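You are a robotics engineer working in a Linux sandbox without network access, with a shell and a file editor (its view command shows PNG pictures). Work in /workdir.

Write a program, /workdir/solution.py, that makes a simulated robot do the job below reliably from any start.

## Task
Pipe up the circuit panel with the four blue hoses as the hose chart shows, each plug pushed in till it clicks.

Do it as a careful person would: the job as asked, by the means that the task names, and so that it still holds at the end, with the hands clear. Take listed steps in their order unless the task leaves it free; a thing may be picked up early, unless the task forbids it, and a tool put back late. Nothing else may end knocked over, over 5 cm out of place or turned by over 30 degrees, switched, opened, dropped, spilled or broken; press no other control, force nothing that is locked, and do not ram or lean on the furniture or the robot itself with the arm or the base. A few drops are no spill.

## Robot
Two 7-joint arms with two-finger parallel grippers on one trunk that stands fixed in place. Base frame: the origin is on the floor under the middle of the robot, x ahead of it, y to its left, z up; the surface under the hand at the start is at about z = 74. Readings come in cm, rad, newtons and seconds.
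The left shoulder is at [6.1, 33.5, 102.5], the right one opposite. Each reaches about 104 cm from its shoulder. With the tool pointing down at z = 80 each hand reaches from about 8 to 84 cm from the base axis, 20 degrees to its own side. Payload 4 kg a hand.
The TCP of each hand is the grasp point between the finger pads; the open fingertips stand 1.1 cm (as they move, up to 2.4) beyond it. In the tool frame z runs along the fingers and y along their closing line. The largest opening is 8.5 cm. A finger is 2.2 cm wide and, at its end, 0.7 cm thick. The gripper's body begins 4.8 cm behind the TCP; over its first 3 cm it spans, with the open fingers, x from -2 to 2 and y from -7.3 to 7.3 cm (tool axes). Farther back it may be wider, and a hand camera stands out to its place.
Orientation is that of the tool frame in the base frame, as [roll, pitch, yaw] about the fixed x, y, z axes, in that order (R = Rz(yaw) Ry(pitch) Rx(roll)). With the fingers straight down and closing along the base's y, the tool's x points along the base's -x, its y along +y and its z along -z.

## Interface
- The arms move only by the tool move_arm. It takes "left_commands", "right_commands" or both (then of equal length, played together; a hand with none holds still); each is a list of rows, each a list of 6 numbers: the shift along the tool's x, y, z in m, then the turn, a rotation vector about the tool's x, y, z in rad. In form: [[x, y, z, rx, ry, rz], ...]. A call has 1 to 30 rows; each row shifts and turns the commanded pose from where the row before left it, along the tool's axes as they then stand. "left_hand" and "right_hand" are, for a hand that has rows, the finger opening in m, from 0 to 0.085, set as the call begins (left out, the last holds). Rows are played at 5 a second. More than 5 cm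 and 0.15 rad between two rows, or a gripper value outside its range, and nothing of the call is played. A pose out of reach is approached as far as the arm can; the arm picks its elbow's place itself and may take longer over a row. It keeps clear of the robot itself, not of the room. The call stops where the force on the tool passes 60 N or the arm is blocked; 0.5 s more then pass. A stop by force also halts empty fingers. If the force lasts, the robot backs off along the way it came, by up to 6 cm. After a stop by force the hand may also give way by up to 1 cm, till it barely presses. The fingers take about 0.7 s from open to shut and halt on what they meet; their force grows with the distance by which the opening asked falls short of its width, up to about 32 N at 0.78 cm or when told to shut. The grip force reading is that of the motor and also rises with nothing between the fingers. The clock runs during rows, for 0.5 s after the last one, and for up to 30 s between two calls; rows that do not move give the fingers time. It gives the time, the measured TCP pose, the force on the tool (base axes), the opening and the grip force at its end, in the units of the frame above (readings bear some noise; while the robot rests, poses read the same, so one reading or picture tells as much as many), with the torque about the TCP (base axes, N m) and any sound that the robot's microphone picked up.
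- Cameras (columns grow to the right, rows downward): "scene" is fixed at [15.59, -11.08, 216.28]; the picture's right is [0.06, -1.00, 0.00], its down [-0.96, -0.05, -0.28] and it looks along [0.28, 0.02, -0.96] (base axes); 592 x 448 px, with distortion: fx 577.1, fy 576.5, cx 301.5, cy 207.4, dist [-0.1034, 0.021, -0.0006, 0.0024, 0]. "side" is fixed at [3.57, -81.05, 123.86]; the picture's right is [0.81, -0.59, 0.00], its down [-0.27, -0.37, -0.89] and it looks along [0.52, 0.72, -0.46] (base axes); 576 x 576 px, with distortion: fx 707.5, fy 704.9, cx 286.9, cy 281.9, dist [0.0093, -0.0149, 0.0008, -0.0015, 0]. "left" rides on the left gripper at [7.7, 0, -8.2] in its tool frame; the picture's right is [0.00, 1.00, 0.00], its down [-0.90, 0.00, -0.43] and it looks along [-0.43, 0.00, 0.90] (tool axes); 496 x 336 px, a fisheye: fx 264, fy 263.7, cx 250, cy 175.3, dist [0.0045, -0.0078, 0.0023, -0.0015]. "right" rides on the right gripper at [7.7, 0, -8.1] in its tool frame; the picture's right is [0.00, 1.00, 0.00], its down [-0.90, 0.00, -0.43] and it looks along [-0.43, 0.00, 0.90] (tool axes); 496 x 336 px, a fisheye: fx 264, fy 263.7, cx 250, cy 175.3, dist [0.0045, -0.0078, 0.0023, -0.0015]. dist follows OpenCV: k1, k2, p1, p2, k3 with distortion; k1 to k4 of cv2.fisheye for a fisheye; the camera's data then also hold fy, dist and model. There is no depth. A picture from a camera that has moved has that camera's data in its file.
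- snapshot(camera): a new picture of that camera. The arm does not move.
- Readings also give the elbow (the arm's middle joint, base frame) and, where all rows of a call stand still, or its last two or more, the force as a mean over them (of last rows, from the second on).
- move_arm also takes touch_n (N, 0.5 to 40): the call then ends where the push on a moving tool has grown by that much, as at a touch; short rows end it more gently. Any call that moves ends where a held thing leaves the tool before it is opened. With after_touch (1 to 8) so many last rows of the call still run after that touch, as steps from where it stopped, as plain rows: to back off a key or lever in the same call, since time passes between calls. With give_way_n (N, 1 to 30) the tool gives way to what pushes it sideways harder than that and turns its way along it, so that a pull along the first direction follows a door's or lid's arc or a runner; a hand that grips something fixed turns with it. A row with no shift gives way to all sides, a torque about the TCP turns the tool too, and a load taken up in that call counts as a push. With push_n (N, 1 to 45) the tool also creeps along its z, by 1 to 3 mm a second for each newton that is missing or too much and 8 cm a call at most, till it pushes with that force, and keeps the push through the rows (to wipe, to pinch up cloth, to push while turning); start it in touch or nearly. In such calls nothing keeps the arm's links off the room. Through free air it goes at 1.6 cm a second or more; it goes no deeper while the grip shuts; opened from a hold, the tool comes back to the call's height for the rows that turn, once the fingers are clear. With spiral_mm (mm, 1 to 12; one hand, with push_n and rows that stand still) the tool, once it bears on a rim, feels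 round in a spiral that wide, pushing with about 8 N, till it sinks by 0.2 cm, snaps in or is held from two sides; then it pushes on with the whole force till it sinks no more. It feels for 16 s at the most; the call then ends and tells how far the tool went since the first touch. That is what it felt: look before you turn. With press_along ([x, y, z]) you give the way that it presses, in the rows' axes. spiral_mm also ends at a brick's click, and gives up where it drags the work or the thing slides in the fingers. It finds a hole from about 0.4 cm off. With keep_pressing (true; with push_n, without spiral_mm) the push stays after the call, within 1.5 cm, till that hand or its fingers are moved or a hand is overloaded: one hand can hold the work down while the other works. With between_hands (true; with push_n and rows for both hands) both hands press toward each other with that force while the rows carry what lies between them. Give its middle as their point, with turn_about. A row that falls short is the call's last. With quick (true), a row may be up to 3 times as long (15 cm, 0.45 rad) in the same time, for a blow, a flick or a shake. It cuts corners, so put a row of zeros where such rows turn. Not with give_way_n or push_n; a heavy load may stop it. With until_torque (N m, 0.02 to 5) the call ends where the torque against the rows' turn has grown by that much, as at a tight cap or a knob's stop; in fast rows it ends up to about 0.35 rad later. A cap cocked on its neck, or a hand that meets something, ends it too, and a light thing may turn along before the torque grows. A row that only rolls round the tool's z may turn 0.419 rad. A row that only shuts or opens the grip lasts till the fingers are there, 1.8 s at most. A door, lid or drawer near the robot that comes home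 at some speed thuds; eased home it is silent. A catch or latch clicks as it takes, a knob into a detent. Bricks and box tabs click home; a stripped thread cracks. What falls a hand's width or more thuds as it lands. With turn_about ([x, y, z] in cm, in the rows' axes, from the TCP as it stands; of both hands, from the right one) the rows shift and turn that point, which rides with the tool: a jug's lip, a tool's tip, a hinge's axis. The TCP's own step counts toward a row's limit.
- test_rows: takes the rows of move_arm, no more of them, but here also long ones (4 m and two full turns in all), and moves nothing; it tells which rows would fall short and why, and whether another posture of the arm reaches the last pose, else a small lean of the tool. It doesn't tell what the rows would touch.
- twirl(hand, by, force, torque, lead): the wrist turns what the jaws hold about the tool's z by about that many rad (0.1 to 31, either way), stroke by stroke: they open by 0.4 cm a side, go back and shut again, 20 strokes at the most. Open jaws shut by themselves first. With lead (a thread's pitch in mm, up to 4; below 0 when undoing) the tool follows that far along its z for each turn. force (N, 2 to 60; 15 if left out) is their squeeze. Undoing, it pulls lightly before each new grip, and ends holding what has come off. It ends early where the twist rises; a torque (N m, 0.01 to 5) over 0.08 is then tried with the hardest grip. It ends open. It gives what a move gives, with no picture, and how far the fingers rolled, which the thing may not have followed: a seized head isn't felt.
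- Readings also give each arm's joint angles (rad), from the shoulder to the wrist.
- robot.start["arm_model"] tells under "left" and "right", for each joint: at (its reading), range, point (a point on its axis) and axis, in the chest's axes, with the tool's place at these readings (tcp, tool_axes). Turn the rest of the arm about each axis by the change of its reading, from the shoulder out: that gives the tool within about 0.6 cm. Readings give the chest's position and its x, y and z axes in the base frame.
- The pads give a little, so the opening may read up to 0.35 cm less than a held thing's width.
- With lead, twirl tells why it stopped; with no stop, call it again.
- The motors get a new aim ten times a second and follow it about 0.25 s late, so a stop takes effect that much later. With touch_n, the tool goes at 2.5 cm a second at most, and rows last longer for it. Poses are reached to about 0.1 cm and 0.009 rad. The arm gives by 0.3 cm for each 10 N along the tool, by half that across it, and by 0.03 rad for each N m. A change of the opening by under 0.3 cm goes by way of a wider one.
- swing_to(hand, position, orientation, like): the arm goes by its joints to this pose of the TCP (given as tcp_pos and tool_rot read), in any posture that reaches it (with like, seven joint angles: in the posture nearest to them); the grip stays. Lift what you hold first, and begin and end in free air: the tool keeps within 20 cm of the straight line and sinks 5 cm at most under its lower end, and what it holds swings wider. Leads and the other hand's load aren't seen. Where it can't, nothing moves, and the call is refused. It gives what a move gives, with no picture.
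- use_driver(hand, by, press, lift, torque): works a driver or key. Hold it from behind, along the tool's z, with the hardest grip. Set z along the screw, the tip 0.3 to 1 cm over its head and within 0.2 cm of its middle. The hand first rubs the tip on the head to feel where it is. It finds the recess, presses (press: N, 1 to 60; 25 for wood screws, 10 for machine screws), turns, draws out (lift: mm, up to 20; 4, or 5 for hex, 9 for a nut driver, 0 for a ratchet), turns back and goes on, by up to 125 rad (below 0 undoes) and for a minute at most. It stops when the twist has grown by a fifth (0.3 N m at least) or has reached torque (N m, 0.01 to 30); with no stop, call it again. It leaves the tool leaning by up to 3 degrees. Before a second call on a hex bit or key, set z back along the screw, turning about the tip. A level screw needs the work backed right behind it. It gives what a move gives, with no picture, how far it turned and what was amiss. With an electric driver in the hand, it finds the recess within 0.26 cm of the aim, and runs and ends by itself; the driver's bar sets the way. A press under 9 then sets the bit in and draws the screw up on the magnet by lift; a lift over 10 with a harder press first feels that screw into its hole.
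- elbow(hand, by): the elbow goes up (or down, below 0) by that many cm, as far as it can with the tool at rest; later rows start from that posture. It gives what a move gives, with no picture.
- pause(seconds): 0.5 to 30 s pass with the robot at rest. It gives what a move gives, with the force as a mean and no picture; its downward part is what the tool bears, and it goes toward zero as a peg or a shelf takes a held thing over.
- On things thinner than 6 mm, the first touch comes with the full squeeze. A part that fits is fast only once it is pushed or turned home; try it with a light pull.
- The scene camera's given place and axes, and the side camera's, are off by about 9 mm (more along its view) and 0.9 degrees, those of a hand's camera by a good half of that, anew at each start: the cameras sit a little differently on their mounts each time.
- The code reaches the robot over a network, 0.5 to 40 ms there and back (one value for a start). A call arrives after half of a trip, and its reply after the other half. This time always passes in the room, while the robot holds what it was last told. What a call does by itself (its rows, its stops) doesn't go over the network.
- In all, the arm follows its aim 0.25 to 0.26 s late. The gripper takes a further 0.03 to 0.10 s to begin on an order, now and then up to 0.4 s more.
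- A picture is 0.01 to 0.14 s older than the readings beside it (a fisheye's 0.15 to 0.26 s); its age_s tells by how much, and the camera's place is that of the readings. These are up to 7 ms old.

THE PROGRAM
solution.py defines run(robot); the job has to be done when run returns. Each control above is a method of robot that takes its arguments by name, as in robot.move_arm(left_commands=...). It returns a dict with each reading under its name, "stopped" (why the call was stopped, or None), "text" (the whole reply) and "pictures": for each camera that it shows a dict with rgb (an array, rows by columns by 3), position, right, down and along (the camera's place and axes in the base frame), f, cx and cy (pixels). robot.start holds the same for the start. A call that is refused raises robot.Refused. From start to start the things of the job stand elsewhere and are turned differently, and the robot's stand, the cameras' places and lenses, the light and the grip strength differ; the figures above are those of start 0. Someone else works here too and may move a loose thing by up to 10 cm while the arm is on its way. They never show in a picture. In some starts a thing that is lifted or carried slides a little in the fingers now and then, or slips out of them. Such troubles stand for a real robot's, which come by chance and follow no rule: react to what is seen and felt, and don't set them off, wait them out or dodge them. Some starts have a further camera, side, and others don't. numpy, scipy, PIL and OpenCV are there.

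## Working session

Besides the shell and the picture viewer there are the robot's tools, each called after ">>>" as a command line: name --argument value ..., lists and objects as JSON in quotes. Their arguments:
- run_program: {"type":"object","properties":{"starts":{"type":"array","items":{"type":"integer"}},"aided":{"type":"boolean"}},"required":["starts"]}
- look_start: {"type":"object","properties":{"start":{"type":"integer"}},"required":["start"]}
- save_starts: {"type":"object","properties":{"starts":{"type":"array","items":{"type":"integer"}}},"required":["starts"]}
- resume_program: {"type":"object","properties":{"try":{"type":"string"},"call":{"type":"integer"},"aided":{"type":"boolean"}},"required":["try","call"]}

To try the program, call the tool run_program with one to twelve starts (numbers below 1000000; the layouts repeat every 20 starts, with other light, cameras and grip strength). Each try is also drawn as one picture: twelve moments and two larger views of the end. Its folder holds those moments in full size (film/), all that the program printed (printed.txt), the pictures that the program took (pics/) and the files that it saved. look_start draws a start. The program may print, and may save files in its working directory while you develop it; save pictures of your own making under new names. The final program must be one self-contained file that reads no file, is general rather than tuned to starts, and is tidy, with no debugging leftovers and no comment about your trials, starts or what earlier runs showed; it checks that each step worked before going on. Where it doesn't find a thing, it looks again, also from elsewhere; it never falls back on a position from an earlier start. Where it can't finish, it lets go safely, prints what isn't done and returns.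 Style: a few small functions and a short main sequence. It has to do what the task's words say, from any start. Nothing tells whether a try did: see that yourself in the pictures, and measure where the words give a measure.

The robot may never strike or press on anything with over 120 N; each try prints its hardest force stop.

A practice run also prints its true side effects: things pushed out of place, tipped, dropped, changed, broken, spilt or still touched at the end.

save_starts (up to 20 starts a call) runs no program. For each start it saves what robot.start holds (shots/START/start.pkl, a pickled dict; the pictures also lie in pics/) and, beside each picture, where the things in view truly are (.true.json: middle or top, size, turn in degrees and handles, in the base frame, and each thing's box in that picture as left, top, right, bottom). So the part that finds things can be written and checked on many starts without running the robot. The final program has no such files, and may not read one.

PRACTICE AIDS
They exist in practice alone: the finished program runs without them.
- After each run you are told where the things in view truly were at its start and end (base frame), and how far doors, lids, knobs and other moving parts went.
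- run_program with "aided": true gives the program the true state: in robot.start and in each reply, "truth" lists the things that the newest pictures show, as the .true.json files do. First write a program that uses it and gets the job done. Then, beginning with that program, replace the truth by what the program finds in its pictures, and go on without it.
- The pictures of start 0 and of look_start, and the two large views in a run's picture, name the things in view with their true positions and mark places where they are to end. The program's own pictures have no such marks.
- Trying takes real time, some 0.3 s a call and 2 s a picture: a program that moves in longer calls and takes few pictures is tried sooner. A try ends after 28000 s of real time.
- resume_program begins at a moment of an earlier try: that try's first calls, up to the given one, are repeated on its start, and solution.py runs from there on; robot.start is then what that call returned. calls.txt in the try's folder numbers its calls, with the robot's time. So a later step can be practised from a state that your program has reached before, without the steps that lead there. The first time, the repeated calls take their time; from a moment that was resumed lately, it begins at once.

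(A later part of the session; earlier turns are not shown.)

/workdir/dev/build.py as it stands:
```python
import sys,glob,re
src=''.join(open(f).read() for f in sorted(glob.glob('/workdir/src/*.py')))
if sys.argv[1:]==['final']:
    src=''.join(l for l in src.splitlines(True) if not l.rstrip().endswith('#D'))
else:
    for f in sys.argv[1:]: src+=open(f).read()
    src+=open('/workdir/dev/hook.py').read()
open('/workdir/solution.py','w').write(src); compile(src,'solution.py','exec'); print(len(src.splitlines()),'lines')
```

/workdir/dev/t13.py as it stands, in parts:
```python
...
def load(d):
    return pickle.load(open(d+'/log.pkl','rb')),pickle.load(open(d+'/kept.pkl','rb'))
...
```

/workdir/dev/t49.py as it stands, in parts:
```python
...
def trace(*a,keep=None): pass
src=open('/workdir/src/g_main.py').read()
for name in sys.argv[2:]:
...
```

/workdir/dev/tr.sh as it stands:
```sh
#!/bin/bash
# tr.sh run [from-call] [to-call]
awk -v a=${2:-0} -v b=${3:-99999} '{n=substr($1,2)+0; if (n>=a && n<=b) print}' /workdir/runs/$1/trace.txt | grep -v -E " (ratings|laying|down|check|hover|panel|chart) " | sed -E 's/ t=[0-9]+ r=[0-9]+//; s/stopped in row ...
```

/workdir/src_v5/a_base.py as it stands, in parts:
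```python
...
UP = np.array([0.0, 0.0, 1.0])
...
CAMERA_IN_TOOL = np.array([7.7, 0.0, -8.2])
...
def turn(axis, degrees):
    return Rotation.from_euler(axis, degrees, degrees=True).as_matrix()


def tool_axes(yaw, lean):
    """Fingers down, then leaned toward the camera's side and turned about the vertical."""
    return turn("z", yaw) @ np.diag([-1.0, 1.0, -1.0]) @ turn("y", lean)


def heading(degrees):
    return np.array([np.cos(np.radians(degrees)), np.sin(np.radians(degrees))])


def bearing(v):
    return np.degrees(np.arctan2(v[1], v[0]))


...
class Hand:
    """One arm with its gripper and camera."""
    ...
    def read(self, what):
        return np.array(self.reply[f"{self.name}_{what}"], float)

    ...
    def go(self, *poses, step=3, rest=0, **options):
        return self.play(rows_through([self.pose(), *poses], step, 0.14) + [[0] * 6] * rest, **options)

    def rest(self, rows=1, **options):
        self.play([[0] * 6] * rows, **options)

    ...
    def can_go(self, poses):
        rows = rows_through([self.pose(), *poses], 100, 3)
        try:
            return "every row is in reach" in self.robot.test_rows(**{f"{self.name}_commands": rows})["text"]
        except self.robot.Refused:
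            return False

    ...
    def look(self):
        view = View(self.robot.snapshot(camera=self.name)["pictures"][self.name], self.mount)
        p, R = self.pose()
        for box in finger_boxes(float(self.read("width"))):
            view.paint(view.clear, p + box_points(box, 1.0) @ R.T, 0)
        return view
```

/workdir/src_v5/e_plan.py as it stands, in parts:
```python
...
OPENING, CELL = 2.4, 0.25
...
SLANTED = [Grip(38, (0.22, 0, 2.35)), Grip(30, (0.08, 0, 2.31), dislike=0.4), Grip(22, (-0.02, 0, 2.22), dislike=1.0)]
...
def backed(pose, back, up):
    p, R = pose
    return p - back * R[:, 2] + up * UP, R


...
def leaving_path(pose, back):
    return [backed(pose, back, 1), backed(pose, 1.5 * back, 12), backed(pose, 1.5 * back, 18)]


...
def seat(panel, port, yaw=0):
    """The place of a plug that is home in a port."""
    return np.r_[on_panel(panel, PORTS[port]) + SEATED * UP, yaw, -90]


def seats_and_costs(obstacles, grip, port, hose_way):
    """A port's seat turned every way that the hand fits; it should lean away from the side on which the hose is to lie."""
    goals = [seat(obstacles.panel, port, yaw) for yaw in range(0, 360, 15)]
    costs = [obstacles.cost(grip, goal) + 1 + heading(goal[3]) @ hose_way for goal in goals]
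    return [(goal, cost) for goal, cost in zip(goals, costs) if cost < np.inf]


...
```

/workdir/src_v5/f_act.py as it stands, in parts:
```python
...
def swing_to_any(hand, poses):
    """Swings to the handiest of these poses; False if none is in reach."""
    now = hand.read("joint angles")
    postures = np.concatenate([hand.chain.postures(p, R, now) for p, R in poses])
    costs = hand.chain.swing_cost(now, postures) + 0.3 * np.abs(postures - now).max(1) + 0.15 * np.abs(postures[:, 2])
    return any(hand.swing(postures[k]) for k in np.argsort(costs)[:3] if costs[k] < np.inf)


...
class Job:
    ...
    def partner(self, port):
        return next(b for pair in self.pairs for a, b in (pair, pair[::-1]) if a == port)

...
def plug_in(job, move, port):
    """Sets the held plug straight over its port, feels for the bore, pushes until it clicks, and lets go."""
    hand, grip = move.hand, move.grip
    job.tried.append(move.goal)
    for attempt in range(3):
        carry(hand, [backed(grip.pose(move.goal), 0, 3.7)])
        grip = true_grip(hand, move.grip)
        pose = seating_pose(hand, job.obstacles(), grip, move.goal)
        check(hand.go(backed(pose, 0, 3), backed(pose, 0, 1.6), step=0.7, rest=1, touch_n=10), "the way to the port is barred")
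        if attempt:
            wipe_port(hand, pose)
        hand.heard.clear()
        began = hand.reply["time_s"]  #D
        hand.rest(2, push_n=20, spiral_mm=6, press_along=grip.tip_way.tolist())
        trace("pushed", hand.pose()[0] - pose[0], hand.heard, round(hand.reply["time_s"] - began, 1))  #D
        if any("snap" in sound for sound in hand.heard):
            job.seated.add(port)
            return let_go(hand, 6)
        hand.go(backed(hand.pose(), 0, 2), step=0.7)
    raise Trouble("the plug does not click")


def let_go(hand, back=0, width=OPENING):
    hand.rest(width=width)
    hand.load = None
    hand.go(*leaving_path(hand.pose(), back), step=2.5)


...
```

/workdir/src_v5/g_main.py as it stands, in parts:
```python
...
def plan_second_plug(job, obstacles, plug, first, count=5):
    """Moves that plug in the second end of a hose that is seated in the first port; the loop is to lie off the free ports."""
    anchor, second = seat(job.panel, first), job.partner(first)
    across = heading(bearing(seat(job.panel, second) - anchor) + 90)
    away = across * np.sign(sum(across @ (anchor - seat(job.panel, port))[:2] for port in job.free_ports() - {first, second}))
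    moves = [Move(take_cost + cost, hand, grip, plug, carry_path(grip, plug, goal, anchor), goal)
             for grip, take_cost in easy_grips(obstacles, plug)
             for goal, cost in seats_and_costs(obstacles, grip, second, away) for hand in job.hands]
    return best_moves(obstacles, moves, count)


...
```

View /workdir/v/m.png

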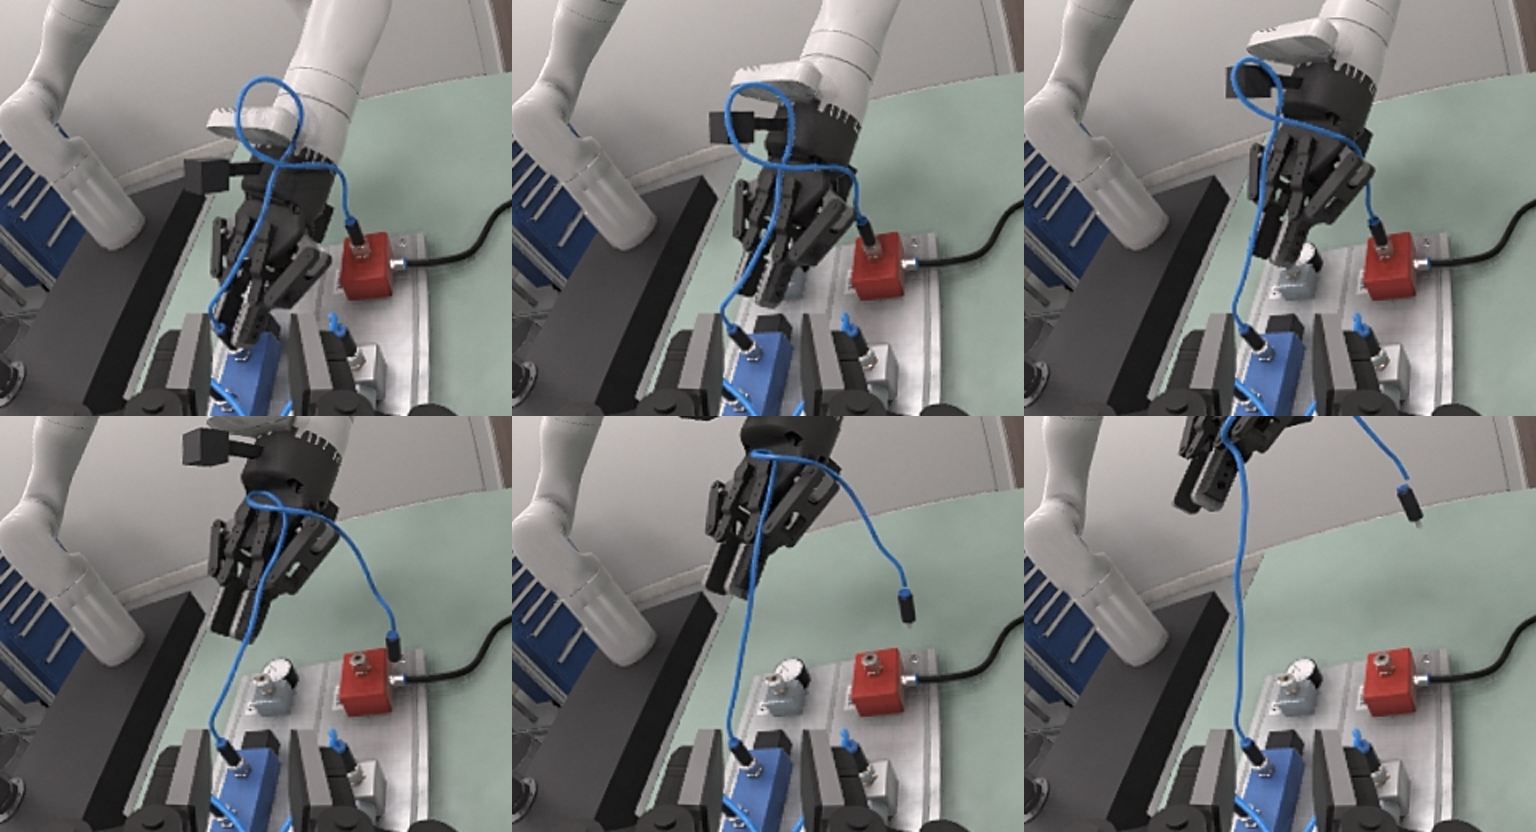

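```bash
cd /workdir && cat > dev/x_look.py <<'EOF'

MODE = "side"
def run(robot):
    hand, other = Hand(robot, "left"), Hand(robot, "right")
    ims = []
    def shot():
        ims.append(cv2.resize(other.look().rgb[0:260, 90:410, ::-1], None, fx=1.2, fy=1.2))
        print((hand.pose()[0] - start[0]).round(1), hand.read("ft_force"), hand.heard, hand.reply["stopped"])
    eye, target = np.array([62., -14, 108]), np.array([48., 10, 92])
    aim = Rotation.align_vectors(target - eye, -UP)[0].as_matrix()
    swing_to_any(other, [(eye - R @ CAMERA_IN_TOOL, R) for R in (aim @ tool_axes(y, 13) for y in (0, 90, 180, 270))])
    start = hand.pose()
    R = start[1]
    if MODE == "side":
        aside = -np.sign(R[:, 1] @ [10.7, 10.3, 0]) * R[:, 1]
        a = backed(start, 3.5, 1)
        b = backed((start[0] + 6 * aside, R), 6, 2)
        c = backed(b, 3, 10)
        for pose in (a, b, c, backed(c, 0, 6)):
            hand.go(pose, step=0.3, touch_n=3); shot()
    else:
        hand.go(*leaving_path(start, 6), step=0.3, touch_n=3); shot()
        p = hand.pose()[0]
        hand.go((p - 1.0 * UP, R), step=1)
        if MODE == "pitch":
            for a in (50, 95):
                hand.go((p + 2 * UP * (a > 60), R @ turn("y", a * SIGN)), touch_n=4); shot()
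        else:
            for a in (60, 120):
                hand.go((p + 2 * UP * (a > 70), R @ turn("z", a * SIGN)), touch_n=4); shot()
        hand.go(backed(hand.pose(), 0, 18), step=0.3, touch_n=3); shot()
    cv2.imwrite("/workdir/v/m.png" if False else "m.png", np.hstack(ims))
EOF
python dev/build.py dev/x_look.py
```

```text
1344 lines
```

>>> resume_program --try "012_start56" --call 242

```text
start 56: the program ran to its end; ended at 630 s after 9 calls; force stops 0; side effects: hose is still touched; picture: runs/015_start56/film.png
truly, at the start (base frame, cm): air hose middle [55.0, 35.4, 74.3]; hose plug middle [41.9, 37.2, 74.6], turned -87.0 degrees; hose plug middle [42.2, 32.4, 74.6], turned -87.0 degrees; air hose middle [44.8, 26.3, 74.3]; hose plug middle [32.0, 29.1, 74.6], turned -91.0 degrees; hose plug middle [31.9, 24.3, 74.6], turned -91.0 degrees; air hose middle [42.3, -20.5, 76.1]; hose plug middle [30.1, -23.7, 74.6], turned -62.0 degrees; hose plug middle [32.4, -27.9, 74.6], turned -62.0 degrees; air hose middle [53.2, -38.2, 74.3]; hose plug middle [40.6, -41.8, 74.6], turned -64.0 degrees; hose plug middle [42.7, -46.1, 74.6], turned -64.0 degrees
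truly, at the end (base frame, cm): air hose middle [46.1, 11.9, 92.7]; hose plug middle [52.7, 13.6, 81.5], turned -25.0 degrees; hose plug middle [42.1, 3.2, 81.0], turned -99.0 degrees; air hose middle [50.6, -6.6, 87.3]; hose plug middle [53.1, 1.5, 82.0], turned -75.0 degrees; hose plug middle [42.1, -1.8, 81.0], turned -23.0 degrees; air hose middle [49.2, -11.2, 81.4]; hose plug middle [42.1, -14.8, 80.4], turned -152.0 degrees; hose plug middle [42.1, -6.8, 81.0], turned 23.0 degrees; air hose middle [47.0, -18.5, 82.2]; hose plug middle [42.1, -20.8, 80.4], turned -82.0 degrees; hose plug middle [53.1, -11.5, 82.0], turned -133.0 degrees; hose chart middle [79.5, -11.8, 87.3], turned -97.0 degrees
[1.8 2.7 2.8] [ 0.5 -0.4  0.5] [] None
[-2.5  7.5  4.9] [ 0.7 -0.4 -1.2] [] None
[-2.4  7.6  5.7] [-0.1  0.  -2.9] [] stopped in row 5 (left hand): the force on the tool changed by as much as was asked; the commanded pose now lies on the row's line, as far along as the tool got
[-2.3  7.6  5.9] [ 0.3 -1.2 -2.9] [] stopped in row 3 (left hand): the force on the tool changed by as much as was asked; the commanded pose now lies on the row's line, as far along as the tool got
sim 630 real 57 cpu 1
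```

```bash
cd /workdir && cp runs/015_start56/m.png v/m.png
```

```text
(no output)
```

View /workdir/v/m.png

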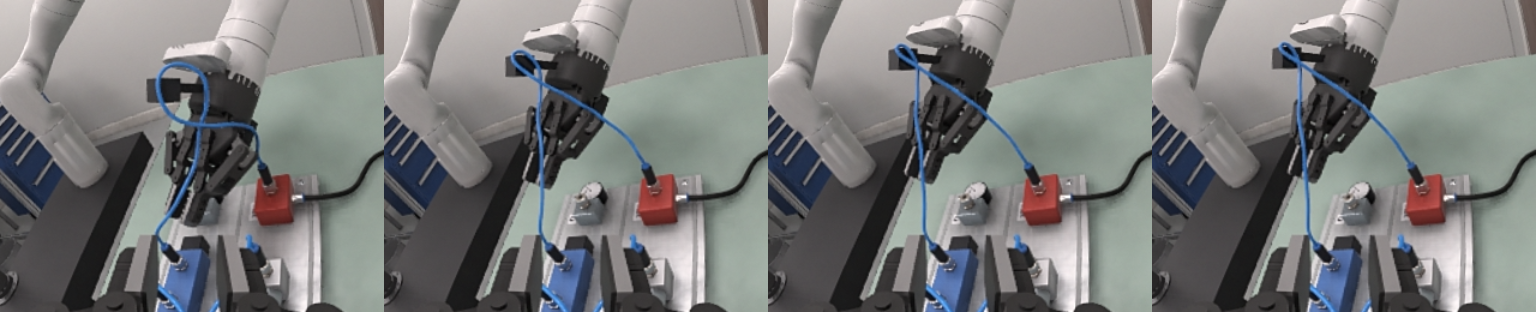

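```bash
cd /workdir && cat > dev/x_look.py <<'EOF'

def run(robot):
    hand, other = Hand(robot, "left"), Hand(robot, "right")
    ims = []
    def shot():
        ims.append(cv2.resize(other.look().rgb[0:260, 90:410, ::-1], None, fx=1.2, fy=1.2))
        print((hand.pose()[0] - start[0]).round(1), hand.read("ft_force"), hand.heard, (hand.reply["stopped"] or "")[:60], hand.read("joint angles"))
    eye, target = np.array([68., -8, 108]), np.array([46., 8, 94])
    aim = Rotation.align_vectors(target - eye, -UP)[0].as_matrix()
    swing_to_any(other, [(eye - R @ CAMERA_IN_TOOL, R) for R in (aim @ tool_axes(y, 13) for y in (0, 90, 180, 270))])
    start = hand.pose()
    hand.go(*leaving_path(start, 6), step=0.3, touch_n=3); shot()
    p, R = hand.pose()
    camera = p + R @ CAMERA_IN_TOOL - 2.5 * UP
    for angles in ((0, 15, 30, 45), (60, 75, 90)):
        poses = [(camera - T @ CAMERA_IN_TOOL, T) for T in (R @ turn("y", -a) for a in angles)]
        print(hand.can_go(poses))
        hand.go(*poses, step=0.5, touch_n=4); shot()
    hand.go(backed(hand.pose(), 0, 14), step=0.3, touch_n=3); shot()
    cv2.imwrite("m.png", np.hstack(ims))
EOF
python dev/build.py dev/x_look.py
```

```text
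1332 lines
```

>>> resume_program --try "012_start56" --call 242

```text
start 56: the program ran to its end; ended at 627 s after 10 calls; force stops 0; side effects: hose is still touched; picture: runs/016_start56/film.png
truly, at the start (base frame, cm): air hose middle [55.0, 35.4, 74.3]; hose plug middle [41.9, 37.2, 74.6], turned -87.0 degrees; hose plug middle [42.2, 32.4, 74.6], turned -87.0 degrees; air hose middle [44.8, 26.3, 74.3]; hose plug middle [32.0, 29.1, 74.6], turned -91.0 degrees; hose plug middle [31.9, 24.3, 74.6], turned -91.0 degrees; air hose middle [42.3, -20.5, 76.1]; hose plug middle [30.1, -23.7, 74.6], turned -62.0 degrees; hose plug middle [32.4, -27.9, 74.6], turned -62.0 degrees; air hose middle [53.2, -38.2, 74.3]; hose plug middle [40.6, -41.8, 74.6], turned -64.0 degrees; hose plug middle [42.7, -46.1, 74.6], turned -64.0 degrees
truly, at the end (base frame, cm): air hose middle [49.8, 10.8, 91.6]; hose plug middle [53.0, 13.7, 81.5], turned -25.0 degrees; hose plug middle [42.1, 3.2, 81.0], turned -98.0 degrees; air hose middle [50.6, -6.6, 87.3]; hose plug middle [53.1, 1.5, 82.0], turned -75.0 degrees; hose plug middle [42.1, -1.8, 81.0], turned -23.0 degrees; air hose middle [49.2, -11.2, 81.4]; hose plug middle [42.1, -14.8, 80.4], turned -152.0 degrees; hose plug middle [42.1, -6.8, 81.0], turned 23.0 degrees; air hose middle [47.0, -18.5, 82.2]; hose plug middle [42.1, -20.8, 80.4], turned -82.0 degrees; hose plug middle [53.1, -11.5, 82.0], turned -133.0 degrees; hose chart middle [79.5, -11.8, 87.3], turned -97.0 degrees
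[2.8 4.6 4.8] [-1.7  0.1 -1. ] [] stopped in row 27 (left hand): the force on the tool changed [-0.29  1.03 -0.52  1.5  -0.51  1.25  2.3 ]
True
[ 6.4 10.7  2.5] [-0.8  0.  -2.1] [] stopped in row 23 (left hand): the force on the tool changed [-0.05  0.73 -0.3   1.6  -0.21  0.99  2.06]
True
[ 6.5 10.9  2.7] [-2.3 -0.8 -1.2] [] stopped in row 3 (left hand): the force on the tool changed  [-0.02  0.72 -0.28  1.6  -0.18  0.99  2.03]
[ 6.5 10.9  2.8] [-1.  -1.3 -3.1] [] stopped in row 3 (left hand): the force on the tool changed  [-0.02  0.72 -0.28  1.59 -0.18  0.99  2.02]
sim 626 real 39 cpu 0
```

View /workdir/runs/016_start56/m.png

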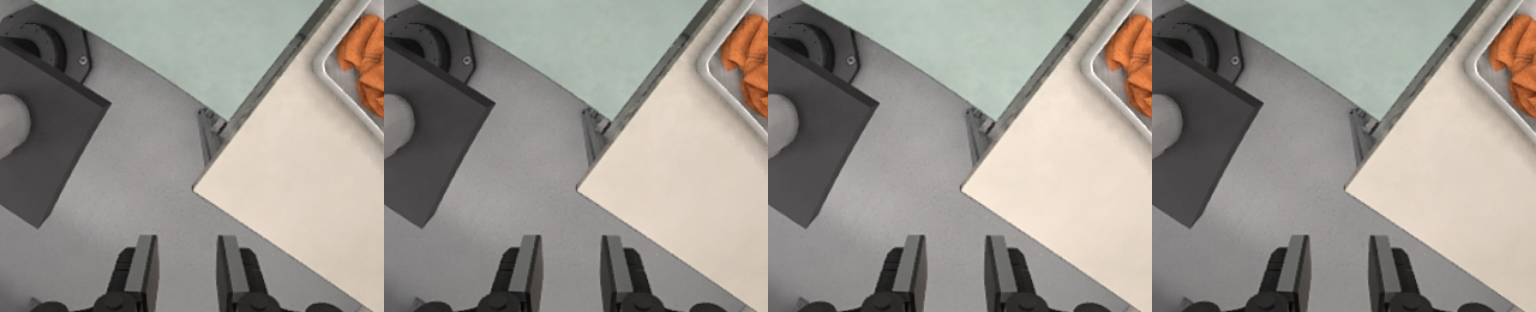

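```bash
cd /workdir && python - <<'EOF'
s=open('dev/x_look.py').read()
s=s.replace("np.array([68., -8, 108]), np.array([46., 8, 94])","np.array([62., -14, 108]), np.array([48., 10, 92])")
i=s.index("    camera = p +"); j=s.index("    hand.go(backed(hand.pose(), 0, 14)")
s=s[:i]+'''    way = np.sign(R[:, 1] @ [10.7, 10.3, 0])
    for angles in ((0, 30, 60), (90, 120)):
        poses = [(p + (a / 60 - 1.5) * UP, R @ turn("z", way * a)) for a in angles]
        print(hand.can_go(poses))
        hand.go(*poses, step=0.5, touch_n=4); shot()
'''+s[j:]
open('dev/x_look.py','w').write(s)
EOF
python dev/build.py dev/x_look.py
```

```text
1332 lines
```

>>> resume_program --try "012_start56" --call 242

```text
start 56: the program ran to its end; ended at 641 s after 12 calls; force stops 0; side effects: none; picture: runs/017_start56/film.png
truly, at the start (base frame, cm): air hose middle [55.0, 35.4, 74.3]; hose plug middle [41.9, 37.2, 74.6], turned -87.0 degrees; hose plug middle [42.2, 32.4, 74.6], turned -87.0 degrees; air hose middle [44.8, 26.3, 74.3]; hose plug middle [32.0, 29.1, 74.6], turned -91.0 degrees; hose plug middle [31.9, 24.3, 74.6], turned -91.0 degrees; air hose middle [42.3, -20.5, 76.1]; hose plug middle [30.1, -23.7, 74.6], turned -62.0 degrees; hose plug middle [32.4, -27.9, 74.6], turned -62.0 degrees; air hose middle [53.2, -38.2, 74.3]; hose plug middle [40.6, -41.8, 74.6], turned -64.0 degrees; hose plug middle [42.7, -46.1, 74.6], turned -64.0 degrees
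truly, at the end (base frame, cm): air hose middle [50.8, 10.7, 89.0]; hose plug middle [52.7, 13.6, 81.5], turned -24.0 degrees; hose plug middle [42.1, 3.2, 81.0], turned -98.0 degrees; air hose middle [50.6, -6.6, 87.3]; hose plug middle [53.1, 1.5, 82.0], turned -75.0 degrees; hose plug middle [42.1, -1.8, 81.0], turned -23.0 degrees; air hose middle [49.2, -11.2, 81.4]; hose plug middle [42.1, -14.8, 80.4], turned -152.0 degrees; hose plug middle [42.1, -6.8, 81.0], turned 23.0 degrees; air hose middle [47.0, -18.5, 82.2]; hose plug middle [42.1, -20.8, 80.4], turned -82.0 degrees; hose plug middle [53.1, -11.5, 82.0], turned -133.0 degrees; hose chart middle [79.5, -11.8, 87.3], turned -97.0 degrees
[2.8 4.6 4.8] [-0.1  0.5 -2.3] [] stopped in row 27 (left hand): the force on the tool changed [-0.29  1.03 -0.52  1.5  -0.51  1.25  2.3 ]
True
[3.  4.7 4.5] [ 0.5 -0.6  2.1] [] stopped in row 12 (left hand): the force on the tool changed [-0.16  0.98 -0.29  1.5  -0.67  1.33  1.46]
True
[2.9 4.5 5. ] [ 0.6 -1.8 -0.9] [] stopped in row 9 (left hand): the force on the tool changed  [-0.04  0.96 -0.08  1.5  -0.8   1.44  0.52]
[ 3.   4.6 19.3] [-0.7 -0.3 -0.5] []  [-0.05  0.73 -0.1   1.43 -0.81  1.64  0.29]
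sim 641 real 74 cpu 0
```

View /workdir/runs/017_start56/m.png

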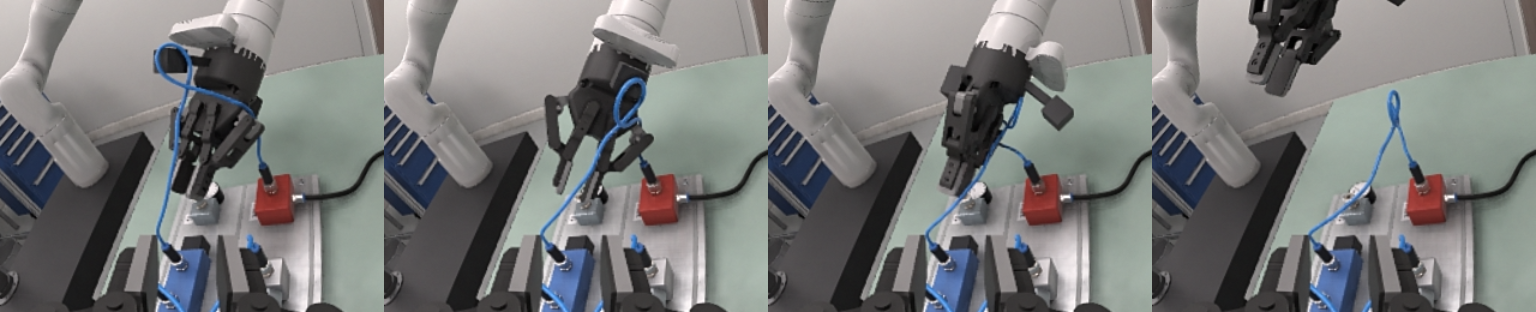

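```bash
cd /workdir && python - <<'EOF'
def sub(f,a,b):
    s=open(f).read(); assert s.count(a)==1,(f,a,s.count(a)); open(f,'w').write(s.replace(a,b))
f='src/f_act.py'
sub(f,'''            return let_go(hand, 6)
''','''            return withdraw(hand)
''')
sub(f,'''def let_go(hand, back=0, width=OPENING):
    hand.rest(width=width)
    hand.load = None
    hand.go(*leaving_path(hand.pose(), back), step=2.5)
''','''def withdraw(hand):
    """Leaves a seated plug gently. If its hose has caught on the camera, that is rolled down toward the hose's other end."""
    pose, anchor = hand.pose(), hand.load[1]
    way = np.copysign(1, pose[1][:2, 1] @ (anchor[:2] - pose[0][:2]))
    path = leaving_path(pose, 6)
    hand.rest(width=OPENING)
    hand.load = None
    hand.go(backed(pose, 4, 1), step=2)
    for roll in (110, 60, -170, -110):
        if hand.go(*path, step=0.3, touch_n=3):
            return
        p, R = hand.pose()
        trace("SNAG", roll, p - pose[0], hand.read("ft_force"))  #D
        if hand.can_go([rolled := (p, R @ turn("z", way * roll))]):
            hand.go(rolled, touch_n=7)
        path = [(path[-1][0], hand.pose()[1])]
    hand.go(*path, step=1)


def let_go(hand, width=OPENING):
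    hand.rest(width=width)
    hand.load = None
    hand.go(*leaving_path(hand.pose(), 0), step=2.5)
''')
f='src/g_main.py'
sub(f,'''    """Moves that plug in the second end of a hose that is seated in the first port; the loop is to lie off the free ports."""
    anchor, second = seat(job.panel, first), job.partner(first)
    across = heading(bearing(seat(job.panel, second) - anchor) + 90)
''','''    """Moves that plug in the second end of a hose seated in the first port; the loop is to lie off the free ports and the hand."""
    anchor, second = seat(job.panel, first), job.partner(first)
    span = (anchor - seat(job.panel, second))[:2]
    across = heading(bearing(span) + 90)
''')
sub(f,'seats_and_costs(obstacles, grip, second, away) for','seats_and_costs(obstacles, grip, second, away + span / 10) for')
EOF
cat > dev/x_look.py <<'EOF'

def run(robot):
    hand = Hand(robot, "left")
    hand.load = SLANTED[0], np.array([52.8, 13.5, 81.4, 0, -90])
    withdraw(hand)
    print(hand.pose()[0], hand.heard)
EOF
python dev/build.py dev/x_look.py
```

```text
1338 lines
```

>>> resume_program --try "012_start56" --call 242

```text
start 56: the program ran to its end; ended at 635 s after 8 calls; force stops 0; side effects: none; picture: runs/018_start56/film.png
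truly, at the start (base frame, cm): air hose middle [55.0, 35.4, 74.3]; hose plug middle [41.9, 37.2, 74.6], turned -87.0 degrees; hose plug middle [42.2, 32.4, 74.6], turned -87.0 degrees; air hose middle [44.8, 26.3, 74.3]; hose plug middle [32.0, 29.1, 74.6], turned -91.0 degrees; hose plug middle [31.9, 24.3, 74.6], turned -91.0 degrees; air hose middle [42.3, -20.5, 76.1]; hose plug middle [30.1, -23.7, 74.6], turned -62.0 degrees; hose plug middle [32.4, -27.9, 74.6], turned -62.0 degrees; air hose middle [53.2, -38.2, 74.3]; hose plug middle [40.6, -41.8, 74.6], turned -64.0 degrees; hose plug middle [42.7, -46.1, 74.6], turned -64.0 degrees
truly, at the end (base frame, cm): air hose middle [48.6, 13.2, 89.8]; hose plug middle [52.8, 13.5, 81.4], turned -25.0 degrees; hose plug middle [42.1, 3.2, 81.0], turned -99.0 degrees; air hose middle [50.6, -6.6, 87.3]; hose plug middle [53.1, 1.5, 82.0], turned -75.0 degrees; hose plug middle [42.1, -1.8, 81.0], turned -23.0 degrees; air hose middle [49.2, -11.2, 81.4]; hose plug middle [42.1, -14.8, 80.4], turned -152.0 degrees; hose plug middle [42.1, -6.8, 81.0], turned 23.0 degrees; air hose middle [47.0, -18.5, 82.2]; hose plug middle [42.1, -20.8, 80.4], turned -82.0 degrees; hose plug middle [53.1, -11.5, 82.0], turned -133.0 degrees
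[ 47.1   11.62 104.79] []
sim 635 real 64 cpu 1
```

```bash
cd /workdir && cat runs/018_start56/trace.txt | cut -c1-150; W=170 dev/tr.sh 012_start40 30 60; W=170 dev/tr.sh 012_start56 30 60; W=170 dev/tr.sh 012_start41 130 215 | grep -v width
```

```text
#4 t=624 r=34    > move_arm stopped in row 9 (left hand): the force on the tool changed by as much as was asked; the commanded pose now lies on the ro
#4 t=624 r=34 SNAG 110 [ 3.77  6.12 12.49] [-0.4  0.  -1.4]
#31 survey right 0 [2,-30,195,0]0 [-8,-37,220,0]1 [-11,-34,220,0]1 [3,-34,194,0]0 [-8,23,245,27]4
#33 lift 5.2 [ 1.64 -29.54 0.65 194.76 0. ] 38
#38 width 1.3 2.5
#39 width 1.3 26.1
#40 > move_arm the held thing left the tool
#40 TROUBLE the plug was lost or caught on the way
#49 survey right 0 [-8,-37,220,0]0 [-11,-34,219,0]0 [3,-32,209,0]2 [3,-34,192,0]2 [-9,25,200,0]4
#51 lift 6.22 [-11.38 -33.74 0.65 219.13 0. ] 38
#56 width 1.26 4.3
#57 width 1.26 34.8
#60 lay IN [ 8.77 -39.63 0.65 288. 0. ] 2.11 135.0 top 135 [ 0.19 0.22 0.42 0.93 0.12 1.69 -0.55]
#31 survey right 0 [-1,-40,206,0]0 [1,-44,206,0]0 [-9,-26,208,0]2 [-12,-22,209,0]2
#33 lift 4.32 [ -9.41 -25.91 0.65 207.86 0. ] 22
#38 width 1.27 3.5
#39 width 1.27 33.5
#40 > move_arm the held thing left the tool
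#40 TROUBLE the plug was lost or caught on the way
#49 survey right 0 [-12,-22,209,0]0 [-10,-26,206,0]0 [-1,-40,206,0]2 [1,-44,206,0]2 [-10,26,176,0]4
#51 lift 4.33 [-11.7 -21.64 0.65 208.81 0. ] 22
#56 width 1.28 3.0
#57 width 1.28 32.5
#60 lay IN [ 9.54 -42.48 0.65 288. 0. ] 5.16 120.0 top 120 [ 0.62 0.09 0.43 1.23 0.58 1.58 -1.17]
#132 survey left 4 [3,40,145,0]0 [-7,29,210,0]1 [-8,33,185,0]1 [0,36,149,0]0
#134 lift 5.37 [ 3.17 40.01 0.65 145.02 0. ] 38
#143 lay REAR [11.99 31.24 0.65 88. 0. ] 5.66 195.0 top 195 [ 0.38 0.07 0.06 1.1 0.2 1.65 -0.53]
#147 held 0.07 1.11 0.82 1.19
#150 pushed [-0.12 -0.07 -0.23] ['heard: snap'] 4.2
#159 survey left 5 [-6,31,176,0]0 [-6,27,186,0]0 [16,32,73,0]REAR
#161 lay out left 10.3 [15.52 32.07 0.65 73.45 0. ] [-11.94 -8.95 0.65 248. 0. ] True
#180 survey right 5 [-11,-9,222,0]REAR [-6,27,186,0]1 [-6,31,178,0]1
#183 lay out left 3.22 [-10.9 -8.8 0.65 222.25 0. ] [-9.85 23.4 0.65 96. 0. ] True
#200 survey left 5 [-6,27,186,0]0 [-6,31,176,0]0 [-11,25,98,-30]REAR
#202 second left 2.22 90.0 38 [-0.26 0.58 -1.49 1.87 0.62 1.54 0.02]
#211 held 0.37 1.04 0.8 1.3
#214 pushed [-0.02 0.09 -0.29] ['heard: snap'] 4.4
```

```bash
cd /workdir && python dev/build.py
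```

```text
1332 lines
```

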